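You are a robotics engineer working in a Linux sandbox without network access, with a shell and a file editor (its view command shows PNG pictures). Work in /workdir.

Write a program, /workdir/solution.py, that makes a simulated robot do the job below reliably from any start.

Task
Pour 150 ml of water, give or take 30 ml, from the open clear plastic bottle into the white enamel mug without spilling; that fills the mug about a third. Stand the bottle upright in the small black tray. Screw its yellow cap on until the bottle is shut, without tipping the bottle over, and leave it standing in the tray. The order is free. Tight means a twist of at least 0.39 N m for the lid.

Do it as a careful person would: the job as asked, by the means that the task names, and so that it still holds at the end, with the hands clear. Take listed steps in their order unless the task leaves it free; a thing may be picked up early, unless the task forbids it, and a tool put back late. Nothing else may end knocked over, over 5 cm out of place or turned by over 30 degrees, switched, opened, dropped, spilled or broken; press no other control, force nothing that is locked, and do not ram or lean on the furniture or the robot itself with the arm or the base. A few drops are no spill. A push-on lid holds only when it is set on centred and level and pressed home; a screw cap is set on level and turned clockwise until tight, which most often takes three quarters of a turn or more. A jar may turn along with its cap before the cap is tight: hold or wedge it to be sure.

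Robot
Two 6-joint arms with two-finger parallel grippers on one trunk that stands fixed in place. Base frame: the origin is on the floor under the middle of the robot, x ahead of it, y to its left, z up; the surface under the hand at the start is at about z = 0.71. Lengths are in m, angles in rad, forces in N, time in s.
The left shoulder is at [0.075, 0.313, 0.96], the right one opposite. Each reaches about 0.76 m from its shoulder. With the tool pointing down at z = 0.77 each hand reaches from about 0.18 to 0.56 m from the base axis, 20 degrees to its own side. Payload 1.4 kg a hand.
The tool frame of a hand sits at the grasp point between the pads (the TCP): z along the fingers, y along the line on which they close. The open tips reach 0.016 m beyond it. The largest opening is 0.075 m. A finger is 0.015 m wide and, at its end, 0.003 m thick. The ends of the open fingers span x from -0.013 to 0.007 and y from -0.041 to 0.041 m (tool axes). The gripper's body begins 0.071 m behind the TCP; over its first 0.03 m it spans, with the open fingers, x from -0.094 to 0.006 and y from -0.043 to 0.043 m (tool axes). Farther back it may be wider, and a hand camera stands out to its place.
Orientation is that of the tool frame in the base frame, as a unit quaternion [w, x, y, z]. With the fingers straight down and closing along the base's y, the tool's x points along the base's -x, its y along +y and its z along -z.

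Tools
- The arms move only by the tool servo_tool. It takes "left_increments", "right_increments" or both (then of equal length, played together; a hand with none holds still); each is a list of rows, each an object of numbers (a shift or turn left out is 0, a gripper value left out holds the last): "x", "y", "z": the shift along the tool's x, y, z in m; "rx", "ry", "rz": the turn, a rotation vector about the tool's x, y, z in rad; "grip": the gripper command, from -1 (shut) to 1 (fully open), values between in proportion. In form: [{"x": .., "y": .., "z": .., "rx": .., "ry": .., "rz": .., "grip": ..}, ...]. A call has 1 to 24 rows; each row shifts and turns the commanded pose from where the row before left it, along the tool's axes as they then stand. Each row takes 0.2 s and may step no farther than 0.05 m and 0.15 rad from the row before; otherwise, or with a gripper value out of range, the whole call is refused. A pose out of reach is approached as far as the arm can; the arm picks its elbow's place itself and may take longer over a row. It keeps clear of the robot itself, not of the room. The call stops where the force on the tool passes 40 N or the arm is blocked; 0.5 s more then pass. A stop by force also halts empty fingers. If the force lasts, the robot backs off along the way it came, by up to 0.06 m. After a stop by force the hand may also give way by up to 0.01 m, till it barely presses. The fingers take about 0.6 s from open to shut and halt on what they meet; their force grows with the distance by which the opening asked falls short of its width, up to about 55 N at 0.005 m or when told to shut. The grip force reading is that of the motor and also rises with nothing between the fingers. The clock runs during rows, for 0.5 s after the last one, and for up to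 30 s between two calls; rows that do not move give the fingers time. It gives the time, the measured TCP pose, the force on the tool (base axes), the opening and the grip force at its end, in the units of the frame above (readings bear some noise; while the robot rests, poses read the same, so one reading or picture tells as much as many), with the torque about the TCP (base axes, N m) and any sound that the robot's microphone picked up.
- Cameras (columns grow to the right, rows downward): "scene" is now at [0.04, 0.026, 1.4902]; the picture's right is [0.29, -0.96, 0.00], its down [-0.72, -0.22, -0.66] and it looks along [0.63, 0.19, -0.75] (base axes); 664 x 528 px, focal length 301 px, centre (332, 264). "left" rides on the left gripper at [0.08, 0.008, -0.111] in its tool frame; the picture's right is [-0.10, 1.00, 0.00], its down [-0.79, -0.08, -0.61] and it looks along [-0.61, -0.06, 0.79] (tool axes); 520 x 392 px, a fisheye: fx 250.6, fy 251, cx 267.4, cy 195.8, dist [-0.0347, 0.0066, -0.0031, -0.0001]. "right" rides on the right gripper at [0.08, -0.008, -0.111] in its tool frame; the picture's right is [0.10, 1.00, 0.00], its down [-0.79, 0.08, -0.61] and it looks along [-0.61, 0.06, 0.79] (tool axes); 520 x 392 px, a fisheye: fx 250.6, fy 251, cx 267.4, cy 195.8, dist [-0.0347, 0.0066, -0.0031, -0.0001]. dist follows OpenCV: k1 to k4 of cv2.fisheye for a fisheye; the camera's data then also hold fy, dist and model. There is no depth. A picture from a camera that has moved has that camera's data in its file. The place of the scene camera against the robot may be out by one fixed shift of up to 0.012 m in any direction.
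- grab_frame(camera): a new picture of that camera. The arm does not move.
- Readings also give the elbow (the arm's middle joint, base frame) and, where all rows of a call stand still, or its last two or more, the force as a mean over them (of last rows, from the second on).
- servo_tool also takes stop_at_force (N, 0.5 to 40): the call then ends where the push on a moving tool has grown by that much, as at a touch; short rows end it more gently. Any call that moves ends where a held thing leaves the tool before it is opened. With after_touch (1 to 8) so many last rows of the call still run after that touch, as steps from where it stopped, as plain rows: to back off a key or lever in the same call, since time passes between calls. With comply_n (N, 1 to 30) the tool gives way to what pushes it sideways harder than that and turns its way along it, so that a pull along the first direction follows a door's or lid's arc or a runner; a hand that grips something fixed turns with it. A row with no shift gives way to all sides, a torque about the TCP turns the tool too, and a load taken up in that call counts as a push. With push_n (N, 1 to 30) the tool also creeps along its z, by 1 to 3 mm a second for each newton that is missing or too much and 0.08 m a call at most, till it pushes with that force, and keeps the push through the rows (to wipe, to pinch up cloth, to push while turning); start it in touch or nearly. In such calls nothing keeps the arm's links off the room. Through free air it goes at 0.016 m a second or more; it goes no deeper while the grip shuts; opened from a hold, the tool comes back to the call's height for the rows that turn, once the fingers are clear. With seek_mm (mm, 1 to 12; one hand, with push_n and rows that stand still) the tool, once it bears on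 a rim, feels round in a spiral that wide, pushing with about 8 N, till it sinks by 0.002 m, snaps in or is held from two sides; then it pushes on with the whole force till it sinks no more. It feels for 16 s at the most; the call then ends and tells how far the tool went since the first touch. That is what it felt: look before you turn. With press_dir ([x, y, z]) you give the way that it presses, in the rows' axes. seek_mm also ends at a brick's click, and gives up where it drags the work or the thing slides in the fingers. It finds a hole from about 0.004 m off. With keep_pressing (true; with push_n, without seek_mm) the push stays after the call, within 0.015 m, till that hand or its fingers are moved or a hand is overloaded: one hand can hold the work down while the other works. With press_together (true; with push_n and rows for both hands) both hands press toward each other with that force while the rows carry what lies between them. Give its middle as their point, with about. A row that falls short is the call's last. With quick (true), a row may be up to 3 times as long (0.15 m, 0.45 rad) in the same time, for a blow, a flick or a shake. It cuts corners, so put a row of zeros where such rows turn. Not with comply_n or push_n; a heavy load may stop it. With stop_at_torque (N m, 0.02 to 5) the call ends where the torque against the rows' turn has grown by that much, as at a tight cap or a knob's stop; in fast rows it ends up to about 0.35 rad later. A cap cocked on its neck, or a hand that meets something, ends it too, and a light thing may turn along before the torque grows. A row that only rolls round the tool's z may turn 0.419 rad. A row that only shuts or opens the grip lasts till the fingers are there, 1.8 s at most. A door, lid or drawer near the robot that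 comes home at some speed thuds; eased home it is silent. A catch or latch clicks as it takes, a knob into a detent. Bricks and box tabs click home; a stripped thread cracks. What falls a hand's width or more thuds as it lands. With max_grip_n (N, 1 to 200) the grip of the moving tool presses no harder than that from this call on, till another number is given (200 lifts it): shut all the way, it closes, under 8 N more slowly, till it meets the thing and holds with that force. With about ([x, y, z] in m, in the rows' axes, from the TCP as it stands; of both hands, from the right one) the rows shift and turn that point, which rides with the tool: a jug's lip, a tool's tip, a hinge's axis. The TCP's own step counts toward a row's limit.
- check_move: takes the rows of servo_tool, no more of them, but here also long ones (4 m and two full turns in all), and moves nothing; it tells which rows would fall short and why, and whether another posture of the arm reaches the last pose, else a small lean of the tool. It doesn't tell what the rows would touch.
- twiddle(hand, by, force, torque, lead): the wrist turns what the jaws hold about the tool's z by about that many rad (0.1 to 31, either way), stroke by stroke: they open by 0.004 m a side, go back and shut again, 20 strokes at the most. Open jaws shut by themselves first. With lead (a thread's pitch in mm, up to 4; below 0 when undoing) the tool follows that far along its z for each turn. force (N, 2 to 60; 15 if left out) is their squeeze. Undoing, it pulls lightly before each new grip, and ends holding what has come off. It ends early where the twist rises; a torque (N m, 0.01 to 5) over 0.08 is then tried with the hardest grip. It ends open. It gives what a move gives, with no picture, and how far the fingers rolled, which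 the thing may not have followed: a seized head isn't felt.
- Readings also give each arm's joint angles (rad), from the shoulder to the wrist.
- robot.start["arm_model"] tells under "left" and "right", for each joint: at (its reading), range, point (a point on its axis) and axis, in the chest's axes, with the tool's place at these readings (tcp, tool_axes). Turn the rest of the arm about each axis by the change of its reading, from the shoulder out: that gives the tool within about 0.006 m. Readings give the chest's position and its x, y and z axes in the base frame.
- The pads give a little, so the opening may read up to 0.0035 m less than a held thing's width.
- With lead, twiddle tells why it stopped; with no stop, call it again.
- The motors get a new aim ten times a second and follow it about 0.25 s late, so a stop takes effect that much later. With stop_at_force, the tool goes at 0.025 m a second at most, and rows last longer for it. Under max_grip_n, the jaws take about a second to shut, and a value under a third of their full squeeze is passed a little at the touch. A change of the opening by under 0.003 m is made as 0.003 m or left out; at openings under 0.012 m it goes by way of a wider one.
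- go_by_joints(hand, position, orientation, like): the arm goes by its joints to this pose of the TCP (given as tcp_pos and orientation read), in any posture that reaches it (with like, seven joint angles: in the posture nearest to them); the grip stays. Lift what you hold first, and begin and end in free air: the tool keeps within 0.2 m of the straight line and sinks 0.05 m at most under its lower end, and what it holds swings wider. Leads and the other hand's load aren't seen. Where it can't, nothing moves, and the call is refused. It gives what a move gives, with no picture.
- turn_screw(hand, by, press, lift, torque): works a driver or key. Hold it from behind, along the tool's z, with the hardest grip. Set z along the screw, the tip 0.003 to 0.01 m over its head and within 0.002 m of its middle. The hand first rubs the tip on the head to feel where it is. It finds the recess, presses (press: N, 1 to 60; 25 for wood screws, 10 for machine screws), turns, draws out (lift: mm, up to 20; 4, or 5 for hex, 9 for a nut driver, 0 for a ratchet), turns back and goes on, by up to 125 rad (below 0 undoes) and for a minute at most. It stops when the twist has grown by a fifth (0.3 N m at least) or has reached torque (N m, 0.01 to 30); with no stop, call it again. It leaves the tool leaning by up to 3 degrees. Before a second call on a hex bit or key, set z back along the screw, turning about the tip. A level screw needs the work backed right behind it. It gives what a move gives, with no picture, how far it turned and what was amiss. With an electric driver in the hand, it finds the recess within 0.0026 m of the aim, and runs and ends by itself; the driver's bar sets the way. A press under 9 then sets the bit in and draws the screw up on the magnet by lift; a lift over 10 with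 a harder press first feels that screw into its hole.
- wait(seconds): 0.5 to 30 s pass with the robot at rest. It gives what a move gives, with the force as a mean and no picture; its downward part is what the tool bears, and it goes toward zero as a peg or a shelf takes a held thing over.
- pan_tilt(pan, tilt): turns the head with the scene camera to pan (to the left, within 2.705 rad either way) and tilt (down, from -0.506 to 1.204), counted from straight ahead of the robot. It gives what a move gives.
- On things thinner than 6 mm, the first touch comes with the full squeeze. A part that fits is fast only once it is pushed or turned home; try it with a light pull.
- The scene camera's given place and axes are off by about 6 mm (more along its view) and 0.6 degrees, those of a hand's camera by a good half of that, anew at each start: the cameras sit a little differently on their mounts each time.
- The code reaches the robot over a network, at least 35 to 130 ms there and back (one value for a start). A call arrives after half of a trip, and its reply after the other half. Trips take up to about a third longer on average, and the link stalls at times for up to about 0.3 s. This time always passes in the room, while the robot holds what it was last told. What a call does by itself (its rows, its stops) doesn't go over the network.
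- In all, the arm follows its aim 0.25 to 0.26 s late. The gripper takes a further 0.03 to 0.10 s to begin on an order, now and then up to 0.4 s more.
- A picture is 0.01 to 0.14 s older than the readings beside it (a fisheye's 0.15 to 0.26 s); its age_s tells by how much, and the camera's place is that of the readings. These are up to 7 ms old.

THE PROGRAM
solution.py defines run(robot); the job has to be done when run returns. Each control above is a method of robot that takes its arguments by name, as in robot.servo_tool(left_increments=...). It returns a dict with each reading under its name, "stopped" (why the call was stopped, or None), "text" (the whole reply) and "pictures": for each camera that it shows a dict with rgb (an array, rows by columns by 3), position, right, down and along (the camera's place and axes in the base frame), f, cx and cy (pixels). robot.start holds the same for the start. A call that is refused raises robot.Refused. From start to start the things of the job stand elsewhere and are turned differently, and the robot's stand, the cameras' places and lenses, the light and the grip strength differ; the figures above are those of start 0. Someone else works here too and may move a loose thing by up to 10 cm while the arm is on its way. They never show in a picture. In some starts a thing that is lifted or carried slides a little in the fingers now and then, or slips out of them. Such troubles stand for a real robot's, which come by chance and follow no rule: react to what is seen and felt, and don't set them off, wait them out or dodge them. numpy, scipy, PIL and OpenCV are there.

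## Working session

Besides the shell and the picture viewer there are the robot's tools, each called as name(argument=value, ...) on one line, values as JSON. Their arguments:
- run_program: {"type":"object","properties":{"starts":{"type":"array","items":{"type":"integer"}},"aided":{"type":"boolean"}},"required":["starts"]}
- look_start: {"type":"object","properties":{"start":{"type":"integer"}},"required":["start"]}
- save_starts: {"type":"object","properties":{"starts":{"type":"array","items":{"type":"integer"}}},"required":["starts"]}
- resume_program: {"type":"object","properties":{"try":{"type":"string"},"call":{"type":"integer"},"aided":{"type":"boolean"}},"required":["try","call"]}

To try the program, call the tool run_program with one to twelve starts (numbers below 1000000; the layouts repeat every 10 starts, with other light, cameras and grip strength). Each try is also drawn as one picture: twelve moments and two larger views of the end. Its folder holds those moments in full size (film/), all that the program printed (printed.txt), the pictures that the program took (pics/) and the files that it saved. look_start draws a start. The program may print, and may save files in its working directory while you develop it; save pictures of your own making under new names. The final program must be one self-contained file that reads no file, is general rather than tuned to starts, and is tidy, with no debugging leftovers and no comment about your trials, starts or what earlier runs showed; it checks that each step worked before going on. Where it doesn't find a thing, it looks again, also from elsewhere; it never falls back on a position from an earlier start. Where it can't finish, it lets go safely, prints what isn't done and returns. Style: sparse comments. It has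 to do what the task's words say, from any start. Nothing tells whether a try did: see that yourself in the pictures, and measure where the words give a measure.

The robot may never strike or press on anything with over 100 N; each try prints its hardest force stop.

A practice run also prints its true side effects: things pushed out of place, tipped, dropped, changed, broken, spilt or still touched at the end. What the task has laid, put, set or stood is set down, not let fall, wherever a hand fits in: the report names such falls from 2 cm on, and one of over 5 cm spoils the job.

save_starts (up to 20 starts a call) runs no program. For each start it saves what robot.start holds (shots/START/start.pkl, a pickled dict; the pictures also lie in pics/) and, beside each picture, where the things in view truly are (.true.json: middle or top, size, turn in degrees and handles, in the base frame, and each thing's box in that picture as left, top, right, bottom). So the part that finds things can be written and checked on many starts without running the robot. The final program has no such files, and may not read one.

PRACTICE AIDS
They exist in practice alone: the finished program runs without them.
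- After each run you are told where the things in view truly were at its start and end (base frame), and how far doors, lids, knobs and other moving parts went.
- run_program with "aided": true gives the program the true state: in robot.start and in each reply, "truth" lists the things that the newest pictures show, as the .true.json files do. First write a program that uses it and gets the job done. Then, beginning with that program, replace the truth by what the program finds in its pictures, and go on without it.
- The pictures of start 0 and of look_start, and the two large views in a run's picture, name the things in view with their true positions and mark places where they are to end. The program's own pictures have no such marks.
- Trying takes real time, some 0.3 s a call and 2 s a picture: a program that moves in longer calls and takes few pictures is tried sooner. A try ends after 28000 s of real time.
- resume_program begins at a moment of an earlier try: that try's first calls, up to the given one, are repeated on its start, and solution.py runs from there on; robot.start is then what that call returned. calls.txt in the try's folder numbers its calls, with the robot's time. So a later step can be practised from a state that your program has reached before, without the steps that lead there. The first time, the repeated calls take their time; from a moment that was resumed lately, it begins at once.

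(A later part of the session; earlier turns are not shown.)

```bash
cd /workdir && ls dev bak && cat dev/mk.sh && wc -l dev/{base,dims,cam,vis,find,arm,room,job,dbg}.py && cat dev/base.py dev/dims.py dev/cam.py
```

```text
bak:
arm.py
arm0.py
arm_024.py
base.py
cal.py
cal2.py
cal3.py
cal4.py
cam.py
d.py
dbg.py
dims.py
e1.py
e10.py
e2.py
e3.py
e4.py
e5.py
e6.py
e7.py
e8.py
e9.py
ex.py
find.py
job.py
job_024.py
kin0.py
lib.py
mk.sh
mkr.sh
mont.py
pl.sh
q.py
reach.py
rig0.py
room.py
t1.py
t10.py
t11.py
t12.py
t13.py
t14.py
t15.py
t16.py
t2.py
t3.py
t4.py
t5.py
t6.py
t7.py
t8.py
t9.py
t9b.py
v.py
vis.py
vis_023.py

dev:
arm.py
arm0.py
base.py
cal.pkl
cal.py
cal2.pkl
cal2.py
cal3.py
cal4.py
cam.py
d.py
dbg.py
dims.py
e1.py
e10.py
e2.py
e3.py
e4.py
e5.py
e6.py
e7.py
e8.py
e9.py
ed.py
ex.py
find.py
job.py
kin0.py
last.py
lib.py
m0.png
m1.png
mk.sh
mkr.sh
mont.py
pl.sh
q.py
reach.py
reg.py
rig0.py
room.py
t1.py
t10.py
t11.py
t12.py
t13.py
t14.py
t15.py
t16.py
t17.py
t18.py
t19.py
t2.py
t20.py
t3.py
t4.py
t5.py
t6.py
t7.py
t8.py
t9.py
t9b.py
v.py
vis.py
cd /workdir; cat dev/base.py dev/dims.py dev/cam.py dev/vis.py dev/find.py dev/arm.py dev/room.py dev/job.py dev/dbg.py $1 > solution.py; python3 -c "import ast;ast.parse(open('solution.py').read())"
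   91 dev/base.py
   11 dev/dims.py
   60 dev/cam.py
  239 dev/vis.py
   72 dev/find.py
  154 dev/arm.py
  197 dev/room.py
  436 dev/job.py
   70 dev/dbg.py
 1330 total
import time
import cv2
import numpy as np
from scipy import ndimage
from scipy.spatial.transform import Rotation

UP = np.array([0.0, 0.0, 1.0])
DEG = np.pi / 180
LEVEL_TOOL = np.array([[0.0, 0.0, 1.0], [0.0, 1.0, 0.0], [-1.0, 0.0, 0.0]])

SHOULDER, UPPER_ARM, FOREARM, WRIST = 0.02, 0.264, (0.245, 0.06), 0.074
HAND = np.array([0.044, 0.0, 0.1663])
JOINT_LOW = np.array([-2.5, -1.536, 0.035, -1.536, -1.536, -2.059])
JOINT_HIGH = np.array([2.5, 2.059, 3.054, 1.536, 1.536, 2.059])


def unit(v):
    v = np.asarray(v, float)
    return v / np.linalg.norm(v, axis=-1, keepdims=True)


def turn(vector):
    return Rotation.from_rotvec(vector).as_matrix()


def turn_vector(matrix):
    return Rotation.from_matrix(matrix).as_rotvec()


def heading(angle):
    return np.stack([np.cos(angle), np.sin(angle), 0.0 * angle], -1)


def pose(position, axes=np.eye(3)):
    t = np.eye(4)
    t[:3, :3], t[:3, 3] = axes, position
    return t


def apply(t, points):
    return np.asarray(points) @ t[:3, :3].T + t[:3, 3]


def inverse(t):
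    return pose(-t[:3, :3].T @ t[:3, 3], t[:3, :3].T)


def shifted(t, shift):
    return pose(t[:3, 3] + shift, t[:3, :3])


def turned_about(t, point, vector):
    r = turn(vector)
    return pose(point + r @ (t[:3, 3] - point), r @ t[:3, :3])


def tool_axes(yaw, pitch, roll=0.0):
    return turn(yaw * UP) @ turn([0, pitch, 0]) @ turn([roll, 0, 0]) @ LEVEL_TOOL


def blend(a, b, s):
    r = a[:3, :3] @ turn(s * turn_vector(a[:3, :3].T @ b[:3, :3]))
    return pose((1 - s) * a[:3, 3] + s * b[:3, 3], r)


def joints_for(base, t):
    w = t[:3, 3] - t[:3, :3] @ HAND - base
    yaw = np.arctan2(w[1], w[0])
    m = turn(-yaw * UP) @ t[:3, :3] @ LEVEL_TOOL.T
    pitch, swing, roll = np.arctan2(-m[2, 0], m[0, 0]), np.arcsin(np.clip(m[1, 0], -1, 1)), np.arctan2(-m[1, 2], m[1, 1])
    out, up = np.hypot(w[0], w[1]) - SHOULDER - WRIST * np.cos(pitch), w[2] + WRIST * np.sin(pitch)
    span, fore = np.hypot(out, up), np.hypot(*FOREARM)
    slack = UPPER_ARM + fore - span
    span = np.clip(span, 0.02, UPPER_ARM + fore)
    at_shoulder = np.arccos(np.clip((UPPER_ARM ** 2 + span ** 2 - fore ** 2) / (2 * UPPER_ARM * span), -1, 1))
    at_elbow = np.arccos(np.clip((UPPER_ARM ** 2 + fore ** 2 - span ** 2) / (2 * UPPER_ARM * fore), -1, 1))
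    lean = np.arctan2(out, up) - at_shoulder
    elbow = np.pi - at_elbow + np.arctan2(FOREARM[1], FOREARM[0])
    q = np.array([yaw, lean, elbow, pitch - (lean + elbow - np.pi / 2), swing, roll])
    return q, min(slack, 0.1 * np.min(q - JOINT_LOW), 0.1 * np.min(JOINT_HIGH - q))


def chain(base, q):
    t = pose(base, turn(q[0] * UP)) @ pose([SHOULDER, 0, 0], turn([0, q[1], 0]))
    frames = [t]
    for offset, vector in (([0, 0, UPPER_ARM], [0, q[2] - np.pi / 2, 0]), ([FOREARM[0], 0, FOREARM[1]], [0, q[3], 0]),
                           ([WRIST, 0, 0], [0, 0, q[4]]), ([0, 0, 0], [q[5], 0, 0])):
        t = t @ pose(offset, turn(vector))
        frames.append(t)
    frames.append(t @ pose(LEVEL_TOOL @ HAND, LEVEL_TOOL))
    return frames

TABLE = 0.71
BOTTLE_RADIUS, BOTTLE_HEIGHT, LABEL_FOOT, LABEL_LINE, SQUEEZED = 0.0327, 0.213, 0.0618, 0.1108, 0.961
RING_RADIUS, RING_HEIGHT, RING_HALF = 0.0153, 0.1987, (0.0006, 0.0022)
MUG_RIM, RIM_HALF, MUG_WALL, MUG_HEIGHT = 0.043, 0.0016, 0.0406, 0.08
MUG_BORE, MUG_FLOOR = 0.0393, 0.003
CAP_RADIUS, CAP_TOP, CAP_HEIGHT = 0.0158, 0.0152, 0.0127
TRAY_HALF, TRAY_HEIGHT, TRAY_WALL, TRAY_FLOOR = (0.075, 0.065), 0.03, 0.0035, 0.0035
FINGER_EDGES = (((0.003, 0.0375, 0.0148), (-0.004, 0.0375, 0.0148)),
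                ((-0.008, 0.0376, 0.0124), (-0.037, 0.0401, -0.0112)),
                ((0.005, 0.0417, 0.0128), (0.005, 0.045, -0.0052)))


class View:
    def __init__(self, picture, place=None):
        self.rgb = picture['rgb']
        axes = np.array([picture['right'], picture['down'], picture['along']], float).T
        self.place = pose(picture['position'], Rotation.from_matrix(axes).as_matrix()) if place is None else place
        self.focal = np.array([picture['f'], picture.get('fy', picture['f'])], float)
        self.centre = np.array([picture['cx'], picture['cy']], float) - 0.5
        self.dist = np.array(picture['dist'], float) if picture.get('model') == 'fisheye' else None
        self.cache = {}

    def maps(self, blur):
        if blur not in self.cache:
            self.cache[blur] = colour_maps(self.rgb, blur)
        return self.cache[blur]

    def inside(self, pixels, margin=2):
        return ((pixels > margin) & (pixels < np.array(self.rgb.shape[1::-1]) - 1 - margin)).all(-1)

    @property
    def eye(self):
        return self.place[:3, 3]

    def bend(self, angle):
        a2 = angle * angle
        return angle * (1 + a2 * (self.dist[0] + a2 * (self.dist[1] + a2 * (self.dist[2] + a2 * self.dist[3]))))

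    def project(self, points):
        p = (np.asarray(points) - self.eye) @ self.place[:3, :3]
        if self.dist is None:
            return p[..., :2] / np.maximum(p[..., 2:], 1e-3) * self.focal + self.centre
        r = np.maximum(np.linalg.norm(p[..., :2], axis=-1, keepdims=True), 1e-9)
        return p[..., :2] / r * self.bend(np.minimum(np.arctan2(r, p[..., 2:]), 1.6)) * self.focal + self.centre

    def rays(self, pixels):
        m = (np.asarray(pixels, float) - self.centre) / self.focal
        if self.dist is None:
            return unit(np.concatenate([m, np.ones_like(m[..., :1])], -1)) @ self.place[:3, :3].T
        r = np.maximum(np.linalg.norm(m, axis=-1, keepdims=True), 1e-9)
        angle = r.copy()
        for _ in range(8):
            angle = angle + r - self.bend(angle)
        return np.concatenate([m / r * np.sin(angle), np.cos(angle)], -1) @ self.place[:3, :3].T

    def on_level(self, pixels, height):
        d = self.rays(pixels)
        return self.eye + d * (height - self.eye[2]) / np.minimum(d[..., 2:], -1e-3)

    def sample(self, image, pixels):
        p = np.asarray(pixels, np.float32).reshape(-1, 2)
        pad = -len(p) % 1024
        grid = np.concatenate([p, np.zeros((pad, 2), np.float32)]).reshape(-1, 1024, 2)
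        out = cv2.remap(image, grid, None, cv2.INTER_LINEAR, borderMode=cv2.BORDER_REPLICATE)
        return out.reshape(-1, *image.shape[2:])[:len(p)].reshape(*np.shape(pixels)[:-1], *image.shape[2:])


def circle(radius, height, count=48):
    a = np.arange(count) * 2 * np.pi / count
    return np.stack([radius * np.cos(a), radius * np.sin(a), np.full(count, float(height))], -1)
```

```bash
cd /workdir && cat dev/vis.py dev/find.py
```

```text
LIGHT, GREEN, YELLOW, BLUE = range(4)


def colour_maps(rgb, blur):
    r, g, b = cv2.split(cv2.GaussianBlur(rgb.astype(np.float32), (0, 0), blur))
    grey = (r + g + b) / 3
    return cv2.merge([grey, g - np.maximum(r, b), np.minimum(r, g) - b, b - (r + g) / 2])


class Outline:
    """Edges of a thing in its own frame. Cues {colour map: step}: going outward, one of them falls by about its step."""

    def __init__(self):
        self.rows, self.groups = [], 0

    def add(self, points, tangents, outward, cues, pad=0.0, joins=False):
        self.groups += not joins
        gains = [1 / cues.get(colour, np.inf) for colour in range(4)]
        for p, t, o, w in zip(*np.broadcast_arrays(points, tangents, outward), np.broadcast_to(pad, len(points))):
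            self.rows.append([*p, *t, *o, w, self.groups - 1, *gains])
        return self

    def arc(self, radius, height, angles, lift, cues, joins=False):
        out = heading(angles)
        return self.add(radius * out + height * UP, np.cross(UP, out), lift * UP, cues, joins=joins)

    def band(self, radius, height, angles, eye, half, sides, cues, joins=False):
        """A thin hoop, `half` being half its thickness and half its height; side 1 is its outer edge in the picture."""
        out = heading(angles)
        points, tangents = radius * out + height * UP, np.cross(UP, out)
        across = unit(np.cross(tangents, eye - points)) * (1 if eye[2] > height else -1)
        pad = np.hypot(half[0] * (across * out).sum(1), half[1] * across[:, 2])
        for k, side in enumerate(sides):
            self.add(points, tangents, side * across, cues, pad, joins or k > 0)
        return self

    def flanks(self, radius, heights, eye, cues, joins=False):
        a = np.arccos(min(radius / np.hypot(*eye[:2]), 0.9))
        for s in (1, -1):
            self.add(radius * heading(s * a) + np.outer(heights, UP), UP, heading(s * a), cues, joins=joins or s < 0)
        return self

    def trace(self, view, places):
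        e = np.array(self.rows)
        axes = np.swapaxes(places[..., :3, :3], -1, -2)
        points = e[:, :3] @ axes + places[..., None, :3, 3]
        pixels = view.project(points)
        along = view.project(points + 1e-3 * e[:, 3:6] @ axes) - pixels
        outward = view.project(points + 1e-3 * e[:, 6:9] @ axes) - pixels
        normals = unit(along[..., ::-1] * [1, -1] + 1e-9)
        normals *= np.where((normals * outward).sum(-1, keepdims=True) < 0, -1, 1)
        pad = e[:, 9] * view.focal[0] / np.linalg.norm(points - view.eye, axis=-1)
        return pixels + normals * np.where(pad > 0, np.hypot(pad, 0.8), 0)[..., None], normals

    def contrast(self, view, pixels, normals, blur, slide=0.0):
        gains = np.array(self.rows)[:, 11:]
        maps, at = view.maps(blur), pixels + slide * normals
        fall = view.sample(maps, at - 1.3 * blur * normals) - view.sample(maps, at + 1.3 * blur * normals)
        light = view.sample(view.maps(2.5), pixels)[..., LIGHT] + 20
        return np.where(gains == 0, -np.inf, fall * gains).max(-1) / light * view.inside(at)

    def group_means(self, values):
        member = np.array(self.rows)[:, 10, None] == np.arange(self.groups)
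        return values @ (member / np.maximum(member.sum(0), 1))

    def score(self, view, places, blur):
        means = self.group_means(np.tanh(self.contrast(view, *self.trace(view, places), blur)))
        return np.exp(np.log(np.maximum(means, 0.02)).mean(-1))


def spaced(half_angle, count, middle=0.0):
    return middle + np.linspace(-half_angle, half_angle, count)


def around(count):
    return (np.arange(count) + 0.5) * 2 * np.pi / count


def ring_outline(eye, n):
    o = Outline().band(RING_RADIUS, RING_HEIGHT, spaced(1.25, n // 2), eye, RING_HALF, (1, -1), {YELLOW: 0.18})
    slope = np.arctan2(eye[2] - RING_HEIGHT, np.hypot(*eye[:2]))
    if abs(slope) < 0.34:
        return o.flanks(RING_RADIUS + RING_HALF[0], RING_HEIGHT + spaced(0.0008, n // 6 + 1), eye, {YELLOW: 0.13}, joins=True)
    ends = np.linspace(1.3, np.interp(slope, [0.8, 1.2], [1.9, 3.0]), n // 4)
    return o.band(RING_RADIUS, RING_HEIGHT, np.r_[ends, -ends], eye, RING_HALF, (1,), {YELLOW: 0.13}, joins=True)


def label_outline(eye, n, o=None):
    near = spaced(np.arccos(min(BOTTLE_RADIUS / np.hypot(*eye[:2]), 0.9)) - 0.3, n)
    o = (o or Outline()).arc(BOTTLE_RADIUS, LABEL_FOOT, near, -1, {GREEN: 0.12, LIGHT: -0.45})
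    o.band(BOTTLE_RADIUS, LABEL_LINE, near, eye, (0, 0.0007), (1 if eye[2] > LABEL_LINE else -1,), {GREEN: 0.1, LIGHT: -0.25})
    heights = np.linspace(LABEL_FOOT + 0.002, LABEL_LINE - 0.004, n // 2)
    return o.flanks(BOTTLE_RADIUS, heights, eye, {LIGHT: 0.25, BLUE: 0.06, GREEN: 0.12})


def squeezed_outline(eye, n):
    o = label_outline(eye, n)
    for row in o.rows:
        row[1] *= SQUEEZED
    return o


def bottle_outline(eye, n):
    return label_outline(eye, n, ring_outline(eye, n))


def mug_outline(eye, n):
    rim = MUG_RIM, MUG_HEIGHT - RIM_HALF
    o = Outline().band(*rim, around(n), eye, (RIM_HALF, RIM_HALF), (-1,), {LIGHT: -0.25})
    o.band(*rim, spaced(1.0, n // 2), eye, (RIM_HALF, RIM_HALF), (1,), {LIGHT: -0.25}, joins=True)
    o.band(*rim, around(n), eye, (RIM_HALF, RIM_HALF), (1, -1), {BLUE: 0.04})
    return o.flanks(MUG_WALL, np.linspace(0.02, 0.055, n // 4 + 1), eye, {LIGHT: 0.2})


def cap_outline(eye, n):
    o = Outline().flanks(CAP_RADIUS, np.linspace(0.003, CAP_HEIGHT - 0.004, n // 4 + 1), eye, {YELLOW: 0.3})
    o.arc(CAP_RADIUS, 0, spaced(1.1, n // 2, 0 if eye[2] > 0 else np.pi), -1, {YELLOW: 0.3})
    return o.arc(CAP_TOP, CAP_HEIGHT, spaced(1.1, n // 2, np.pi if eye[2] > CAP_HEIGHT else 0), 1, {YELLOW: 0.3})


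def tray_outline(eye, n):
    o = Outline()
    for k in range(4):
        out, along = heading(k * np.pi / 2), heading((k + 1) * np.pi / 2)
        half, reach = TRAY_HALF[k % 2], TRAY_HALF[1 - k % 2] - 0.02
        line = np.outer(np.linspace(-reach, reach, n // 2), along)
        if eye @ out > half:
            o.add(line + half * out, along, out, {LIGHT: -0.3})
            o.add(line + half * out + TRAY_HEIGHT * UP, along, UP, {LIGHT: -0.3}, joins=True)
        else:
            o.add(line + (half - TRAY_WALL) * out + TRAY_FLOOR * UP, along, -out, {LIGHT: -0.3})
            o.add(line + (half - TRAY_WALL) * out + TRAY_HEIGHT * UP, along, UP, {LIGHT: -0.3}, joins=True)
    return o


def finger_outline(eye, n):
    o = Outline()
    for mirror in ([1, 1, 1], [1, -1, 1]):
        for (a, b), side, joins in zip(np.array(FINGER_EDGES) * mirror, (-1, -1, 1), (False, True, False)):
            o.add(np.linspace(a, b, n // 2), unit(b - a), [0, side * mirror[1], 0], {LIGHT: -0.3}, joins=joins)
    return o


def facing(place, eye):
    local = apply(inverse(place), eye)
    return place @ pose([0, 0, 0], turn(np.arctan2(local[1], local[0]) * UP))


def outline_at(shape, place, eye, n):
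    if shape not in (tray_outline, finger_outline):
        place = facing(place, eye)
    return shape(apply(inverse(place), eye), n), place


def displaced(place, middle, x):
    turns, places = turn(x[:, 3:]), np.tile(np.eye(4), (len(x), 1, 1))
    places[:, :3, :3], places[:, :3, 3] = turns @ place[:3, :3], middle + x[:, :3] + turns @ (place[:3, 3] - middle)
    return places


def refine(view, shape, guess, middle, x, limits, reaches):
    """Draws the outline onto the picture's edges from each offset x (shift, turn about middle) of guess."""
    first = displaced(guess, middle, x[:1])[0]
    outline, faced = outline_at(shape, first, view.eye, 24)
    start = guess @ inverse(first) @ faced
    for reach in reaches:
        pixels, normals = outline.trace(view, displaced(start, middle, x))
        steps = np.linspace(-reach, reach, 21)[:, None, None]
        contrast = outline.contrast(view, pixels, normals, 0.7 if reach < 4 else 1.2, steps[..., None])
        peak = (contrast * np.exp(-0.3 * (steps / reach) ** 2)).argmax(0)
        top = np.take_along_axis(contrast, peak[None], 0)[0]
        lobe = np.maximum(contrast - 0.75 * top, 0) * (np.abs(steps - steps[peak, 0, 0]) <= 1.5) + 1e-9
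        misfit = offsets = (lobe * steps).sum(0) / lobe.sum(0)
        weight = np.clip(1.4 * top - 0.4, 0, 1) * (peak > 0) * (peak < len(steps) - 1)
        slopes = np.stack([((outline.trace(view, displaced(start, middle, x + d))[0] - pixels) * normals).sum(-1) / 1e-4
                           for d in np.eye(6) * 1e-4], -1)
        for soft in max(0.25 * reach, 0.5) * np.array([3, 2, 1, 1, 1, 1]):
            weighted = np.swapaxes(slopes, 1, 2) * (2 * weight ** 2 / (1 + (misfit / soft) ** 2))[:, None]
            step = np.linalg.solve(weighted @ slopes + np.diag(limits ** -2), weighted @ offsets[..., None] - (x / limits ** 2)[..., None])
            misfit = offsets - (slopes @ step)[..., 0]
        x = x + step[..., 0]
    return x, outline.group_means(weight * (np.abs(misfit) < 1.0))


def search(view, shape, places, blur, count=3):
    """The best few of many candidate places, well apart from each other."""
    eyes = np.einsum('kji,kj->ki', places[:, :3, :3], view.eye - places[:, :3, 3])
    tried, scores = places.copy(), np.zeros(len(places))
    if shape is tray_outline:
        kinds = (eyes[:, :2] > TRAY_HALF) @ [1, 2] + (-eyes[:, :2] > TRAY_HALF) @ [4, 8]
    else:
        kinds = np.round(np.arctan2(eyes[:, 2], np.hypot(eyes[:, 0], eyes[:, 1])) / 0.2)
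        tried[:, :3, :3] = places[:, :3, :3] @ turn(np.outer(np.arctan2(eyes[:, 1], eyes[:, 0]), UP))
    for kind in np.unique(kinds):
        alike = np.flatnonzero(kinds == kind)
        outline = outline_at(shape, places[alike[len(alike) // 2]], view.eye, 10)[0]
        for part in np.array_split(alike, len(alike) // 2000 + 1):
            scores[part] = outline.score(view, tried[part], blur)
    best = []
    for _ in range(count):
        k = scores.argmax()
        best.append((scores[k], places[k]))
        scores = np.where(np.linalg.norm(places[:, :3, 3] - places[k, :3, 3], axis=1) < 0.03, 0, scores)
    return best


def spread_over(place, offsets):
    places = np.tile(place, (len(offsets), 1, 1))
    places[:, :3, 3] += offsets
    return places


def grid(*ranges):
    return np.stack(np.meshgrid(*ranges, indexing='ij'), -1).reshape(-1, len(ranges))


def locate(view, shape, guess, spread, lean, pivot=0.0):
    """Looks for the thing within spread (m) and lean (rad) of guess; gives its place and how well each part is seen."""
    random = np.random.default_rng(0)
    outline, start = outline_at(shape, guess, view.eye, 12)
    middle, limits = apply(guess, pivot * UP), np.r_[np.ones(3) * spread, np.ones(3) * lean]
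    wide = np.max(spread) > 15 * np.linalg.norm(middle - view.eye) / view.focal[0]
    blur, tries, count = (2.5, 6000, 64) if wide else (2.0, 1000, 24)
    x = np.c_[random.uniform(-1.2, 1.2, (tries, 3)), np.zeros((tries, 3))] * limits
    x *= np.minimum(np.linspace(0, 2, tries), 1)[:, None]
    pixels, normals = outline.trace(view, displaced(start, middle, x))
    scores = np.sqrt(outline.group_means(np.tanh(outline.contrast(view, pixels, normals, blur))).clip(0)).mean(-1)
    seeds = [0]
    while len(seeds) < count:
        scores = scores - (np.abs(pixels[:, ::4] - pixels[seeds[-1], ::4]).mean((1, 2)) < 1.0 * blur)
        seeds.append(scores.argmax())
    x = x[seeds]
    for keep, reaches in ((12, (8, 5, 3)[not wide:]), (1, (3, 2)), (1, (2, 1.5))):
        x, support = refine(view, shape, guess, middle, x, limits, reaches)
        best = np.argsort(0.01 * (x ** 2 / limits ** 2).sum(-1) - np.sqrt(support).mean(-1))[:keep]
        x, support = x[best], support[best]
    return displaced(guess, middle, x)[0], support[0]


SHAPES = {'bottle': (bottle_outline, 0.13, 0.36), 'label': (label_outline, 0.09, 0.56), 'held bottle': (squeezed_outline, 0.09, 0.56),
          'ring': (ring_outline, RING_HEIGHT, 0.42), 'mug': (mug_outline, 0.07, 0.45), 'cap': (cap_outline, 0.006, 0.4),
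          'tray': (tray_outline, 0.015, 0.25)}


def find(view, name, guess, spread, lean):
    shape, pivot, least_support = SHAPES[name]
    middle = apply(guess, pivot * UP)
    if not view.inside(view.project(middle)):
        return None
    place, support = locate(view, shape, guess, spread, lean, pivot)
    strayed = np.abs(apply(place, pivot * UP) - middle) / (np.ones(3) * spread)
    found(view, name, place, support, guess, strayed, spread, lean)  #D
    return place if support.mean() > least_support and strayed.max() < 1.6 else None


def scan(view, name, avoid):
    """Searches all of the bench top that a picture shows, but for what lies behind the balls to avoid."""
    shape, pivot, _ = SHAPES[name]
    far = view.dist is None
    step = 0.008 if name == 'tray' else 0.004
    spots = grid(np.arange(0.34, 0.88, step), np.arange(-0.45, 0.5, step), [TABLE])
    spots = spots[view.inside(view.project(spots), 8)]
    rays = unit(spots + pivot * UP - view.eye)
    for ball in avoid:
        clear = np.linalg.norm(np.cross(rays, ball[:3] - view.eye), axis=1) > ball[3]
        spots, rays = spots[clear], rays[clear]
    if not len(spots):
        return None
    turns = np.arange(0, 180, 12) * DEG if name == 'tray' else [0.0]
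    places = np.concatenate([spread_over(pose([0, 0, 0], turn(yaw * UP)), spots) for yaw in turns])
    spread, lean = ([0.006, 0.006, 0.0005], [0.003, 0.003, 0.15]) if far else ([0.012, 0.012, 0.01], [0.04, 0.04, 0.15])
    hits = [(score, *locate(view, shape, place, spread, lean))
            for score, place in search(view, shape, places, (1.2 if name == 'tray' else 0.9) * (1 if far else 1.6))]
    score, place, support = max(hits, key=lambda hit: hit[0] * hit[2].mean())
    scanned(view, name, place, score, support)  #D
    if score < 0.15 or support.mean() < 0.4:
        return None
    return pose(place[:3, 3] * [1, 1, 0] + TABLE * UP, turn(yaw_of(place) * UP))


class Gauge:
    """Reads the water in the mug: under water its far wall looks bluer than it did when empty."""
    HEIGHTS = np.arange(MUG_FLOOR - 0.004, 0.07, 0.0005)

    def __init__(self, view, mug):
        self.empty = self.far_wall(view, mug)

    def far_wall(self, view, mug):
        mug = facing(mug, view.eye)
        eye = apply(inverse(mug), view.eye)
        points = MUG_BORE * heading(spaced(1.0, 41, np.pi)) + self.HEIGHTS[:, None, None] * UP
        at_rim = points + (eye - points) * (MUG_HEIGHT - points[..., 2:]) / (eye[2] - points[..., 2:])
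        seen = (np.hypot(at_rim[..., 0], at_rim[..., 1]) < MUG_RIM - 0.006) | (at_rim[..., 0] < 0)
        rgb = view.sample(cv2.GaussianBlur(view.rgb.astype(np.float32), (0, 0), 0.7), view.project(apply(mug, points)))
        return np.ma.array(np.log((rgb[..., 2] + 10) / (rgb[..., 0] + 10)), mask=~seen)

    def read(self, view, mug):
        """The volume in ml; 0 while no waterline shows."""
        change = self.far_wall(view, mug) - self.empty
        rows = change.count(1) >= 6
        heights, profile = self.HEIGHTS[rows], np.ma.median(change[rows], axis=1).filled(0)
        below = np.array([np.median(profile[max(k - 16, 0):k - 3]) for k in range(5, len(profile) - 10)])
        above = np.array([np.median(profile[k + 3:k + 16]) for k in range(5, len(profile) - 10)])
        smooth = -np.gradient(ndimage.gaussian_filter1d(profile, 3, mode='nearest'))[5:-10]
        k = np.argmax(smooth * (below - above).clip(0))
        gauged(view, profile, heights, heights[k + 5], below[k] - above[k])  #D
        if below[k] - above[k] < 0.03:
            return 0.0
        return max(0.0, 1e6 * np.pi * MUG_BORE ** 2 * (heights[k + 5] - MUG_FLOOR))
```

```bash
cd /workdir && cat dev/arm.py dev/room.py
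```

```text
STIFFNESS = np.array([70.0, 70.0, 70.0, 11.0, 10.0, 10.0])
FRICTION_LAG = np.array([3.0, 9.0, 7.5, 7.0, 7.0, 5.0]) * 1e-3


def jacobian(base, q):
    frames = chain(base, q)
    axes = np.array([UP] + [f[:3, k] for f, k in zip(frames, (1, 1, 1, 2, 0))])
    points = np.array([base] + [f[:3, 3] for f in frames[:5]])
    return np.c_[np.cross(axes, frames[-1][:3, 3] - points), axes].T


def gap(a, b):
    return np.linalg.norm(a[:3, 3] - b[:3, 3]), np.linalg.norm(turn_vector(a[:3, :3].T @ b[:3, :3]))


class Trouble(Exception):
    pass


class Arm:
    """Commands run ahead of the wanted pose by what the soft joints lose to friction and load."""

    def __init__(self, rig, side):
        self.rig, self.side, self.inward = rig, side, -1 if side == 'left' else 1
        shoulder = rig.state['arm_model'][side]['point'][0]
        self.base = self.read_base = np.array(rig.state['chest position']) + [shoulder[0], shoulder[1], 0.0]
        self.zero = np.zeros(6)
        self.aim = self.goal = self.tool
        self.lag, self.bias = np.zeros(6), np.zeros(6)
        self.weight, self.load_point, self.held = 0.0, np.zeros(3), None
        picture = rig.state['pictures'][side]
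        self.given_mount = self.mount = inverse(self.tool) @ View(picture).place
        self.mount_support = 0.0
        self.check_mount(picture)

    def read(self, name):
        return self.rig.state[self.side + '_' + name]

    @property
    def tool(self):
        w, x, y, z = self.read('orientation')
        read = pose(self.read('tcp_pos'), Rotation.from_quat([x, y, z, w]).as_matrix())
        return chain(self.base, joints_for(self.read_base, read)[0] + self.zero)[-1]

    @property
    def opening(self):
        return self.read('gripper_width')

    def align(self, seen, pivot, known, upright=False):
        """Corrects the readings so that a thing, as this hand has it, is at the known point (and upright)."""
        thing, goal = inverse(self.tool) @ seen, inverse(self.tool) @ self.goal
        if upright:
            spins = jacobian(self.base, self.joints(self.tool))[3:5, [3, 5]]
            self.zero[[3, 5]] += np.linalg.solve(spins, np.cross(seen[:3, 2], UP)[:2])
        shift = known - apply(self.tool @ thing, pivot * UP)
        self.base, self.aim = self.base + shift, shifted(self.aim, shift)
        self.goal = self.tool @ goal
        note('align', self.side, (self.base - self.read_base) * 1000, self.zero[[3, 5]] / DEG)  #D
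        return self.tool @ thing

    def check_mount(self, picture):
        """The open fingertips show how the camera really sits on the hand."""
        if self.mount_support < 0.85 and self.opening > 0.074:
            fingers, support = locate(View(picture, self.given_mount), finger_outline, np.eye(4), 0.008, 0.006)
            note('mount', self.side, fingers[:3, 3] * 1000, support)  #D
            if support.mean() > max(self.mount_support, 0.55):
                self.mount, self.mount_support = inverse(fingers) @ self.given_mount, support.mean()

    def look(self, at_rest=True):
        if at_rest:
            self.rig.call('wait', seconds=0.5)
        picture = self.rig.call('grab_frame', camera=self.side)['pictures'][self.side]
        if at_rest:
            self.check_mount(picture)
        return View(picture, self.tool @ self.mount)

    def balls(self):
        return arm_balls(self.base, self.tool, self.opening)

    def joints(self, t):
        return joints_for(self.base, t)[0]

    def bearing(self, p):
        return np.arctan2(p[1] - self.base[1], p[0] - self.base[0])

    def sag(self, q):
        lever = chain(self.base, q)[-1][:3, :3] @ self.load_point
        return jacobian(self.base, q).T @ np.r_[UP, np.cross(lever, UP)] / STIFFNESS

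    def strain(self):
        return self.joints(self.aim) + self.zero - self.joints(self.tool) - self.lag

    def borne(self):
        sag = self.sag(self.joints(self.tool))
        return sag @ self.strain() / (sag @ sag)

    def move(self, *poses, speed=0.2, rate=0.6, weight=None, ramp=6.0, track=True, grip=None):
        last = self.tool if track else self.goal
        q = self.joints(last)
        if track:
            self.weight = self.borne() if self.weight else 0.0
            self.bias = self.strain() - self.weight * self.sag(q)
        weight = self.weight if weight is None else weight
        path = []
        for t in poses:
            far, turned = gap(last, t)
            count = int(np.ceil(max(far / speed, turned / rate, abs(weight - self.weight) / ramp, 1e-6) / 0.2))
            path += [blend(last, t, (k + 1) / count) for k in range(count)]
            last = t
        rows = []
        for t, load in zip(path, np.linspace(self.weight, weight, len(path) + 1)[1:]):
            step = self.joints(t) - q
            q = q + step
            self.lag = np.clip(self.lag + 5 * step, -FRICTION_LAG, FRICTION_LAG)
            self.bias = self.bias * np.exp(-np.abs(step).max() / 0.3)
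            rows += self.rows_to(chain(self.base, q - self.zero + self.lag + self.bias + load * self.sag(q))[-1])
        self.goal, self.weight = last, weight
        if grip is not None:
            rows[0]['grip'] = grip
        self.play(rows)

    def rows_to(self, t):
        far, turned = gap(self.aim, t)
        count, start, rows = int(max(far / 0.049, turned / 0.149)) + 1, self.aim, []
        for k in range(count):
            ahead = blend(start, t, (k + 1) / count)
            step = inverse(self.aim) @ ahead
            rows.append(dict(zip(('x', 'y', 'z', 'rx', 'ry', 'rz'), np.r_[step[:3, 3], turn_vector(step[:3, :3])].tolist())))
            self.aim = ahead
        return rows

    def play(self, rows, **options):
        for i in range(0, len(rows), 24):
            stopped = self.rig.call('servo_tool', **{self.side + '_increments': rows[i:i + 24]}, **options)['stopped']
            if stopped:
                q = self.joints(self.tool)
                self.goal, self.lag, self.bias = self.tool, np.zeros(6), np.zeros(6)
                self.aim = chain(self.base, q - self.zero)[-1]
                raise Trouble(f'the {self.side} arm stopped: {stopped}')

    def settle(self, t, within=0.0015, tries=3):
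        for _ in range(tries):
            far, turned = gap(self.tool, t)
            if far + 0.05 * turned < within:
                break
            self.move(t, speed=0.05)

    def relax(self, **options):
        self.move(pose(self.tool[:3, 3], self.goal[:3, :3]), weight=0.0, track=False, **options)

    def grip(self, value, **options):
        self.play([{'grip': value}], **options)


FINGER_BALLS = np.array([
    (0.002, 0.001, 0.012, 0.005), (0.0, 0.004, -0.006, 0.007), (-0.02, 0.004, -0.006, 0.006),
    (-0.004, 0.009, -0.028, 0.01), (-0.03, 0.009, -0.026, 0.01), (-0.052, 0.009, -0.032, 0.008),
    (-0.002, 0.02, -0.051, 0.01), (-0.03, 0.02, -0.051, 0.01), (-0.058, 0.02, -0.051, 0.01), (-0.087, 0.02, -0.051, 0.011)])
PALM_BALLS = np.array([(x, y, -0.067, 0.018) for x in (-0.012, -0.044, -0.076) for y in (-0.03, 0, 0.03)]
                      + [(-0.044, 0, z, 0.033) for z in (-0.105, -0.135, -0.165, -0.19)])
CAMERA_BALLS = np.array([(0.01, 0, -0.125, 0.01), (0.045, 0, -0.122, 0.01), (0.083, 0, -0.119, 0.016)])
SOLIDS = {'bottle': ((0.033, 0.15), (0.025, 0.17), (0.017, 0.213)), 'mug': ((0.045, 0.08), (0.052, 0.07)), 'cap': ((0.016, 0.013),)}


def placed(t, balls):
    return np.c_[apply(t, balls[:, :3]), balls[:, 3]]


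def hand_balls(opening):
    finger = FINGER_BALLS + [0, opening / 2, 0, 0]
    return np.r_[finger, finger * [1, -1, 1, 1], PALM_BALLS]


def arm_balls(base, t, opening):
    frames = chain(base, joints_for(base, t)[0])
    motor = placed(frames[2], np.array([(WRIST, 0, 0.055, 0.034), (WRIST, 0, 0.09, 0.034)]))
    forearm = np.c_[np.linspace(frames[1][:3, 3], frames[2][:3, 3], 7), np.full(7, 0.045)]
    return np.r_[placed(t, np.r_[hand_balls(opening), CAMERA_BALLS]), motor, forearm]


def bottle_balls(place):
    heights = np.linspace(0.02, 0.2, 8)
    return placed(place, np.c_[np.outer(heights, UP), np.interp(heights, [0.14, 0.19], [0.035, 0.017])])


def gap_between(a, b):
    return np.min(np.linalg.norm(a[:, None, :3] - b[:, :3], axis=-1) - a[:, 3:] - b[:, 3])


def gap_to(balls, name, place):
    p = apply(inverse(place), balls[:, :3])
    if name == 'tray':
        beyond = [np.c_[np.abs(p[:, :2]) - TRAY_HALF, p[:, 2] - TRAY_HEIGHT]]
    else:
        beyond = [np.c_[np.hypot(p[:, 0], p[:, 1]) - radius, p[:, 2] - top] for radius, top in SOLIDS[name]]
    return min(np.min(np.linalg.norm(np.maximum(d, 0), axis=1) + np.minimum(d.max(1), 0) - balls[:, 3]) for d in beyond)


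def sight_gap(eye, points, balls):
    """How wide the lines of sight from eye to points pass by the balls."""
    lines, centres = points - eye, balls[:, :3] - eye
    along = np.clip(lines @ centres.T / (lines ** 2).sum(-1, keepdims=True), 0, 1)
    return np.min(np.linalg.norm(along[..., None] * lines[..., None, :] - centres, axis=-1) - balls[:, 3], axis=(-1, -2))


GRIP_ON_BOTTLE = pose([0.004, 0, 0.108], tool_axes(0, 12 * DEG))
LIP_RADIUS, CARRY_HEIGHT, CAP_OPENING = 0.0125, 0.10, 0.045


def grip_on_cap(pitch):
    axes = tool_axes(0, pitch)
    return pose(0.0025 * UP - axes @ [0.007, 0, 0.016], axes)


def headed(place, yaw):
    y = unit(np.cross(place[:3, 2], heading(yaw)))
    return pose(place[:3, 3], np.array([np.cross(y, place[:3, 2]), y, place[:3, 2]]).T)


def yaw_of(t):
    return np.arctan2(-t[0, 1], t[1, 1])


def pouring(mug, yaw, side, tilt):
    """The bottle's pose at this tilt, with its lip over the mug from well before any water comes."""
    toward = heading(yaw + side * np.pi / 2)
    axes = turn(tilt * np.cross(UP, toward)) @ turn(yaw * UP)
    short = 0.012 + 0.105 * max(0.0, np.sin(50 * DEG) - np.sin(tilt))
    height = max(MUG_HEIGHT + 0.07, CARRY_HEIGHT + BOTTLE_HEIGHT * np.cos(tilt) + 0.02 * np.sin(tilt))
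    return pose(mug + height * UP - short * toward - axes @ [0, side * LIP_RADIUS, BOTTLE_HEIGHT], axes)


class Planner:
    """Chooses poses by their ease: the least room (m) left to things, to the arm's limits and to its strength."""

    def __init__(self):
        self.things = {}

    def room(self, balls, skip=(), floor=TABLE, others=None):
        gaps = [gap_to(balls, name, place) for name, place in self.things.items() if name not in skip]
        body = balls[2 * len(FINGER_BALLS):]
        gaps.append(np.min(body[:, 2] - body[:, 3]) - floor)
        return min(gaps + ([] if others is None else [gap_between(balls, others) - 0.01]))

    def ease(self, arm, poses, opening=0.075, weight=0.0, **surroundings):
        least = 0.03
        for t in poses:
            q, margin = joints_for(arm.base, t)
            least = min(least, 2 * margin - 0.01)
            if least < -0.02:
                break
            droop = weight and weight * np.linalg.norm(jacobian(arm.base, q)[:3] @ arm.sag(q))
            least = min(least, 2.5 * (0.056 - droop), self.room(arm_balls(arm.base, t, opening), **surroundings))
        return least

    def bottle_grip(self, arm, bottle, weight, offsets=np.linspace(-0.7, 0.7, 15)):
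        plans = []
        for offset in offsets:
            yaw = arm.bearing(bottle[:3, 3]) + offset
            grip = pose(bottle[:3, 3], turn(yaw * UP)) @ GRIP_ON_BOTTLE
            way = [shifted(grip, up * UP - back * heading(yaw)) for back, up in ((0, 0), (0.045, 0), (0.08, 0.01), (0.16, 0.06))]
            ease = min(self.ease(arm, way, skip=('bottle',)), self.ease(arm, [shifted(grip, 0.05 * UP)], weight=weight, skip=('bottle',)))
            plans.append((ease - 0.005 * abs(offset), yaw))
        return max(plans)

    def pour(self, arm, weight):
        mug, plans = self.things['mug'][:3, 3], []
        for offset in np.linspace(-0.2, 1.0, 13):
            yaw = arm.bearing(mug) - arm.inward * offset
            way = [pouring(mug, yaw, arm.inward, tilt * DEG) @ GRIP_ON_BOTTLE for tilt in (0, 40, 70, 85, 97)]
            plans.append((self.ease(arm, way, 0.06, weight, skip=('bottle',)) - 0.004 * abs(offset - 0.5), yaw))
        return max(plans)

    def cap_grip(self, arm, skip=()):
        cap, neck, plans = self.things['cap'][:3, 3], self.things['tray'][:3, 3] + 0.23 * UP, []
        for pitch in np.arange(37, 59, 3) * DEG:
            turning = pose(neck, turn((arm.bearing(neck) + 0.35) * UP)) @ grip_on_cap(pitch)
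            reach = 2 * joints_for(arm.base, turning)[1]
            for offset in np.linspace(-1.0, 1.0, 21):
                yaw = arm.bearing(cap) + offset
                grip = pose(cap, turn(yaw * UP)) @ grip_on_cap(pitch)
                ease = self.ease(arm, [grip @ pose([0, 0, -back]) for back in (0, 0.04, 0.08, 0.12)], CAP_OPENING, skip=('cap', *skip))
                plans.append((min(ease, reach) - 0.004 * abs(offset) - 0.02 * abs(pitch - 52 * DEG), yaw, pitch))
        return max(plans)

    def screwing(self, holder, capper):
        bottle, plans = self.things['bottle'], []
        for offset in np.linspace(-0.6, 0.6, 9):
            ease, hold_yaw = self.bottle_grip(holder, bottle, 0, [offset])
            others = arm_balls(holder.base, pose(bottle[:3, 3], turn(hold_yaw * UP)) @ GRIP_ON_BOTTLE, 0.06)
            others = others[np.hypot(*(others[:, :2] - bottle[:2, 3]).T) > 0.06]
            for middle, stroke in grid(np.linspace(-0.6, 0.6, 9), [40 * DEG, 60 * DEG]):
                yaws = capper.bearing(bottle[:3, 3]) + middle - spaced(stroke / 2, 3)
                way = [pose(bottle[:3, 3] + 0.215 * UP, turn(yaw * UP)) @ inverse(capper.held) for yaw in yaws]
                both = min(ease, self.ease(capper, way, CAP_OPENING, skip=('bottle',), others=others))
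                plans.append((both - 0.004 * (abs(offset) + abs(middle)) + 0.02 * stroke, hold_yaw, yaws[0], stroke))
        return max(plans)

    def viewpoint(self, arm, points, others, screens, slope, skip=()):
        """A pose from which the hand's camera sees all points, looking down on the first at about this slope."""
        random, count = np.random.default_rng(1), 40000
        bearing = arm.bearing(points[0])
        away, down = bearing + random.uniform(-0.6, 0.6, count), slope + random.uniform(-0.1, 0.1, count)
        distance = random.uniform(0.18, 0.5, count)
        eyes = points[0] + distance[:, None] * (np.outer(np.sin(down), UP) - np.cos(down)[:, None] * heading(away))
        angles = random.uniform([bearing - 1.0, 0.0, -1.9], [bearing + 1.0, 1.4, 1.9], (count, 3))
        axes = Rotation.from_euler('ZYX', angles).as_matrix() @ LEVEL_TOOL
        lens = arm.mount[:3, 3]
        local = (points - eyes[:, None]) @ axes + lens
        rays = unit(local - lens) @ arm.mount[:3, :3]
        good = np.flatnonzero(((rays[..., 2] > 0.68) & (rays[..., 1] > -0.57) & (rays[..., 1] < 0.15)).all(1))
        merits = -0.2 * distance - 0.04 * np.abs(down - slope) + 0.02 * rays[..., 2].min(1)
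        clear = sight_gap(lens, local[good], hand_balls(0.075))
        merits[good] += np.minimum(clear, 0.02)
        good = good[clear > 0.006]
        best = (-np.inf, arm.tool)
        for k in good[np.argsort(-merits[good])]:
            if merits[k] + 0.03 < best[0]:
                break
            t = pose(eyes[k] - axes[k] @ lens, axes[k])
            if joints_for(arm.base, t)[1] > 0.008:
                ease = min(self.ease(arm, [t], floor=TABLE + 0.15, skip=skip), self.ease(arm, [t], others=others, skip=skip) * 2 - 0.03,
                           sight_gap(eyes[k], points[:1], screens))
                best = max(best, (merits[k] + ease, t), key=lambda plan: plan[0])
        return best[1]

    def view_of_mug(self, watcher, arm, yaw):
        mug = self.things['mug']
        bottles = [pouring(mug[:3, 3], yaw, arm.inward, tilt * DEG) for tilt in (0, 40, 65, 85)]
        moving = [np.r_[arm_balls(arm.base, b @ GRIP_ON_BOTTLE, 0.06), bottle_balls(b)] for b in bottles]
        points = apply(mug, np.r_[[0.07 * UP, 0 * UP], circle(0.045, MUG_HEIGHT, 6)])
        return self.viewpoint(watcher, points, np.concatenate(moving), moving[-1], 43 * DEG, ('bottle',))

    def route(self, arm, t, opening, **surroundings):
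        """Tool poses along the freest of some ways that rise at the start and sink at the end."""
        start, end = arm.joints(arm.tool), arm.joints(t)
        ends = min(self.ease(arm, [arm.tool, t], opening, **surroundings), 0.025)
        best = (-np.inf, [t])
        for lifts in sorted(grid(*[np.arange(4) * 0.17] * 2).tolist(), key=sum):
            raised = [np.clip(q + lift * np.array([0, -1, 0, 1, 0, 0]), JOINT_LOW + 0.06, JOINT_HIGH - 0.06) for q, lift in zip((start, end), lifts)]
            knots = [start, *raised, end]
            legs = [[chain(arm.base, q)[-1] for q in np.linspace(a, b, int(np.abs(b - a).max() / 0.07) + 2)[1:]] for a, b in zip(knots, knots[1:])]
            ease = self.ease(arm, sum(legs, []), opening, **surroundings)
            if gap(legs[1][0], legs[1][-1])[0] > 0.1:
                ease = min(ease, self.ease(arm, legs[1], opening, floor=TABLE + 0.16, **surroundings))
            best = max(best, (ease, sum(legs, [])), key=lambda plan: plan[0])
            if ease > ends - 0.003:
                break
        return best[1]
```

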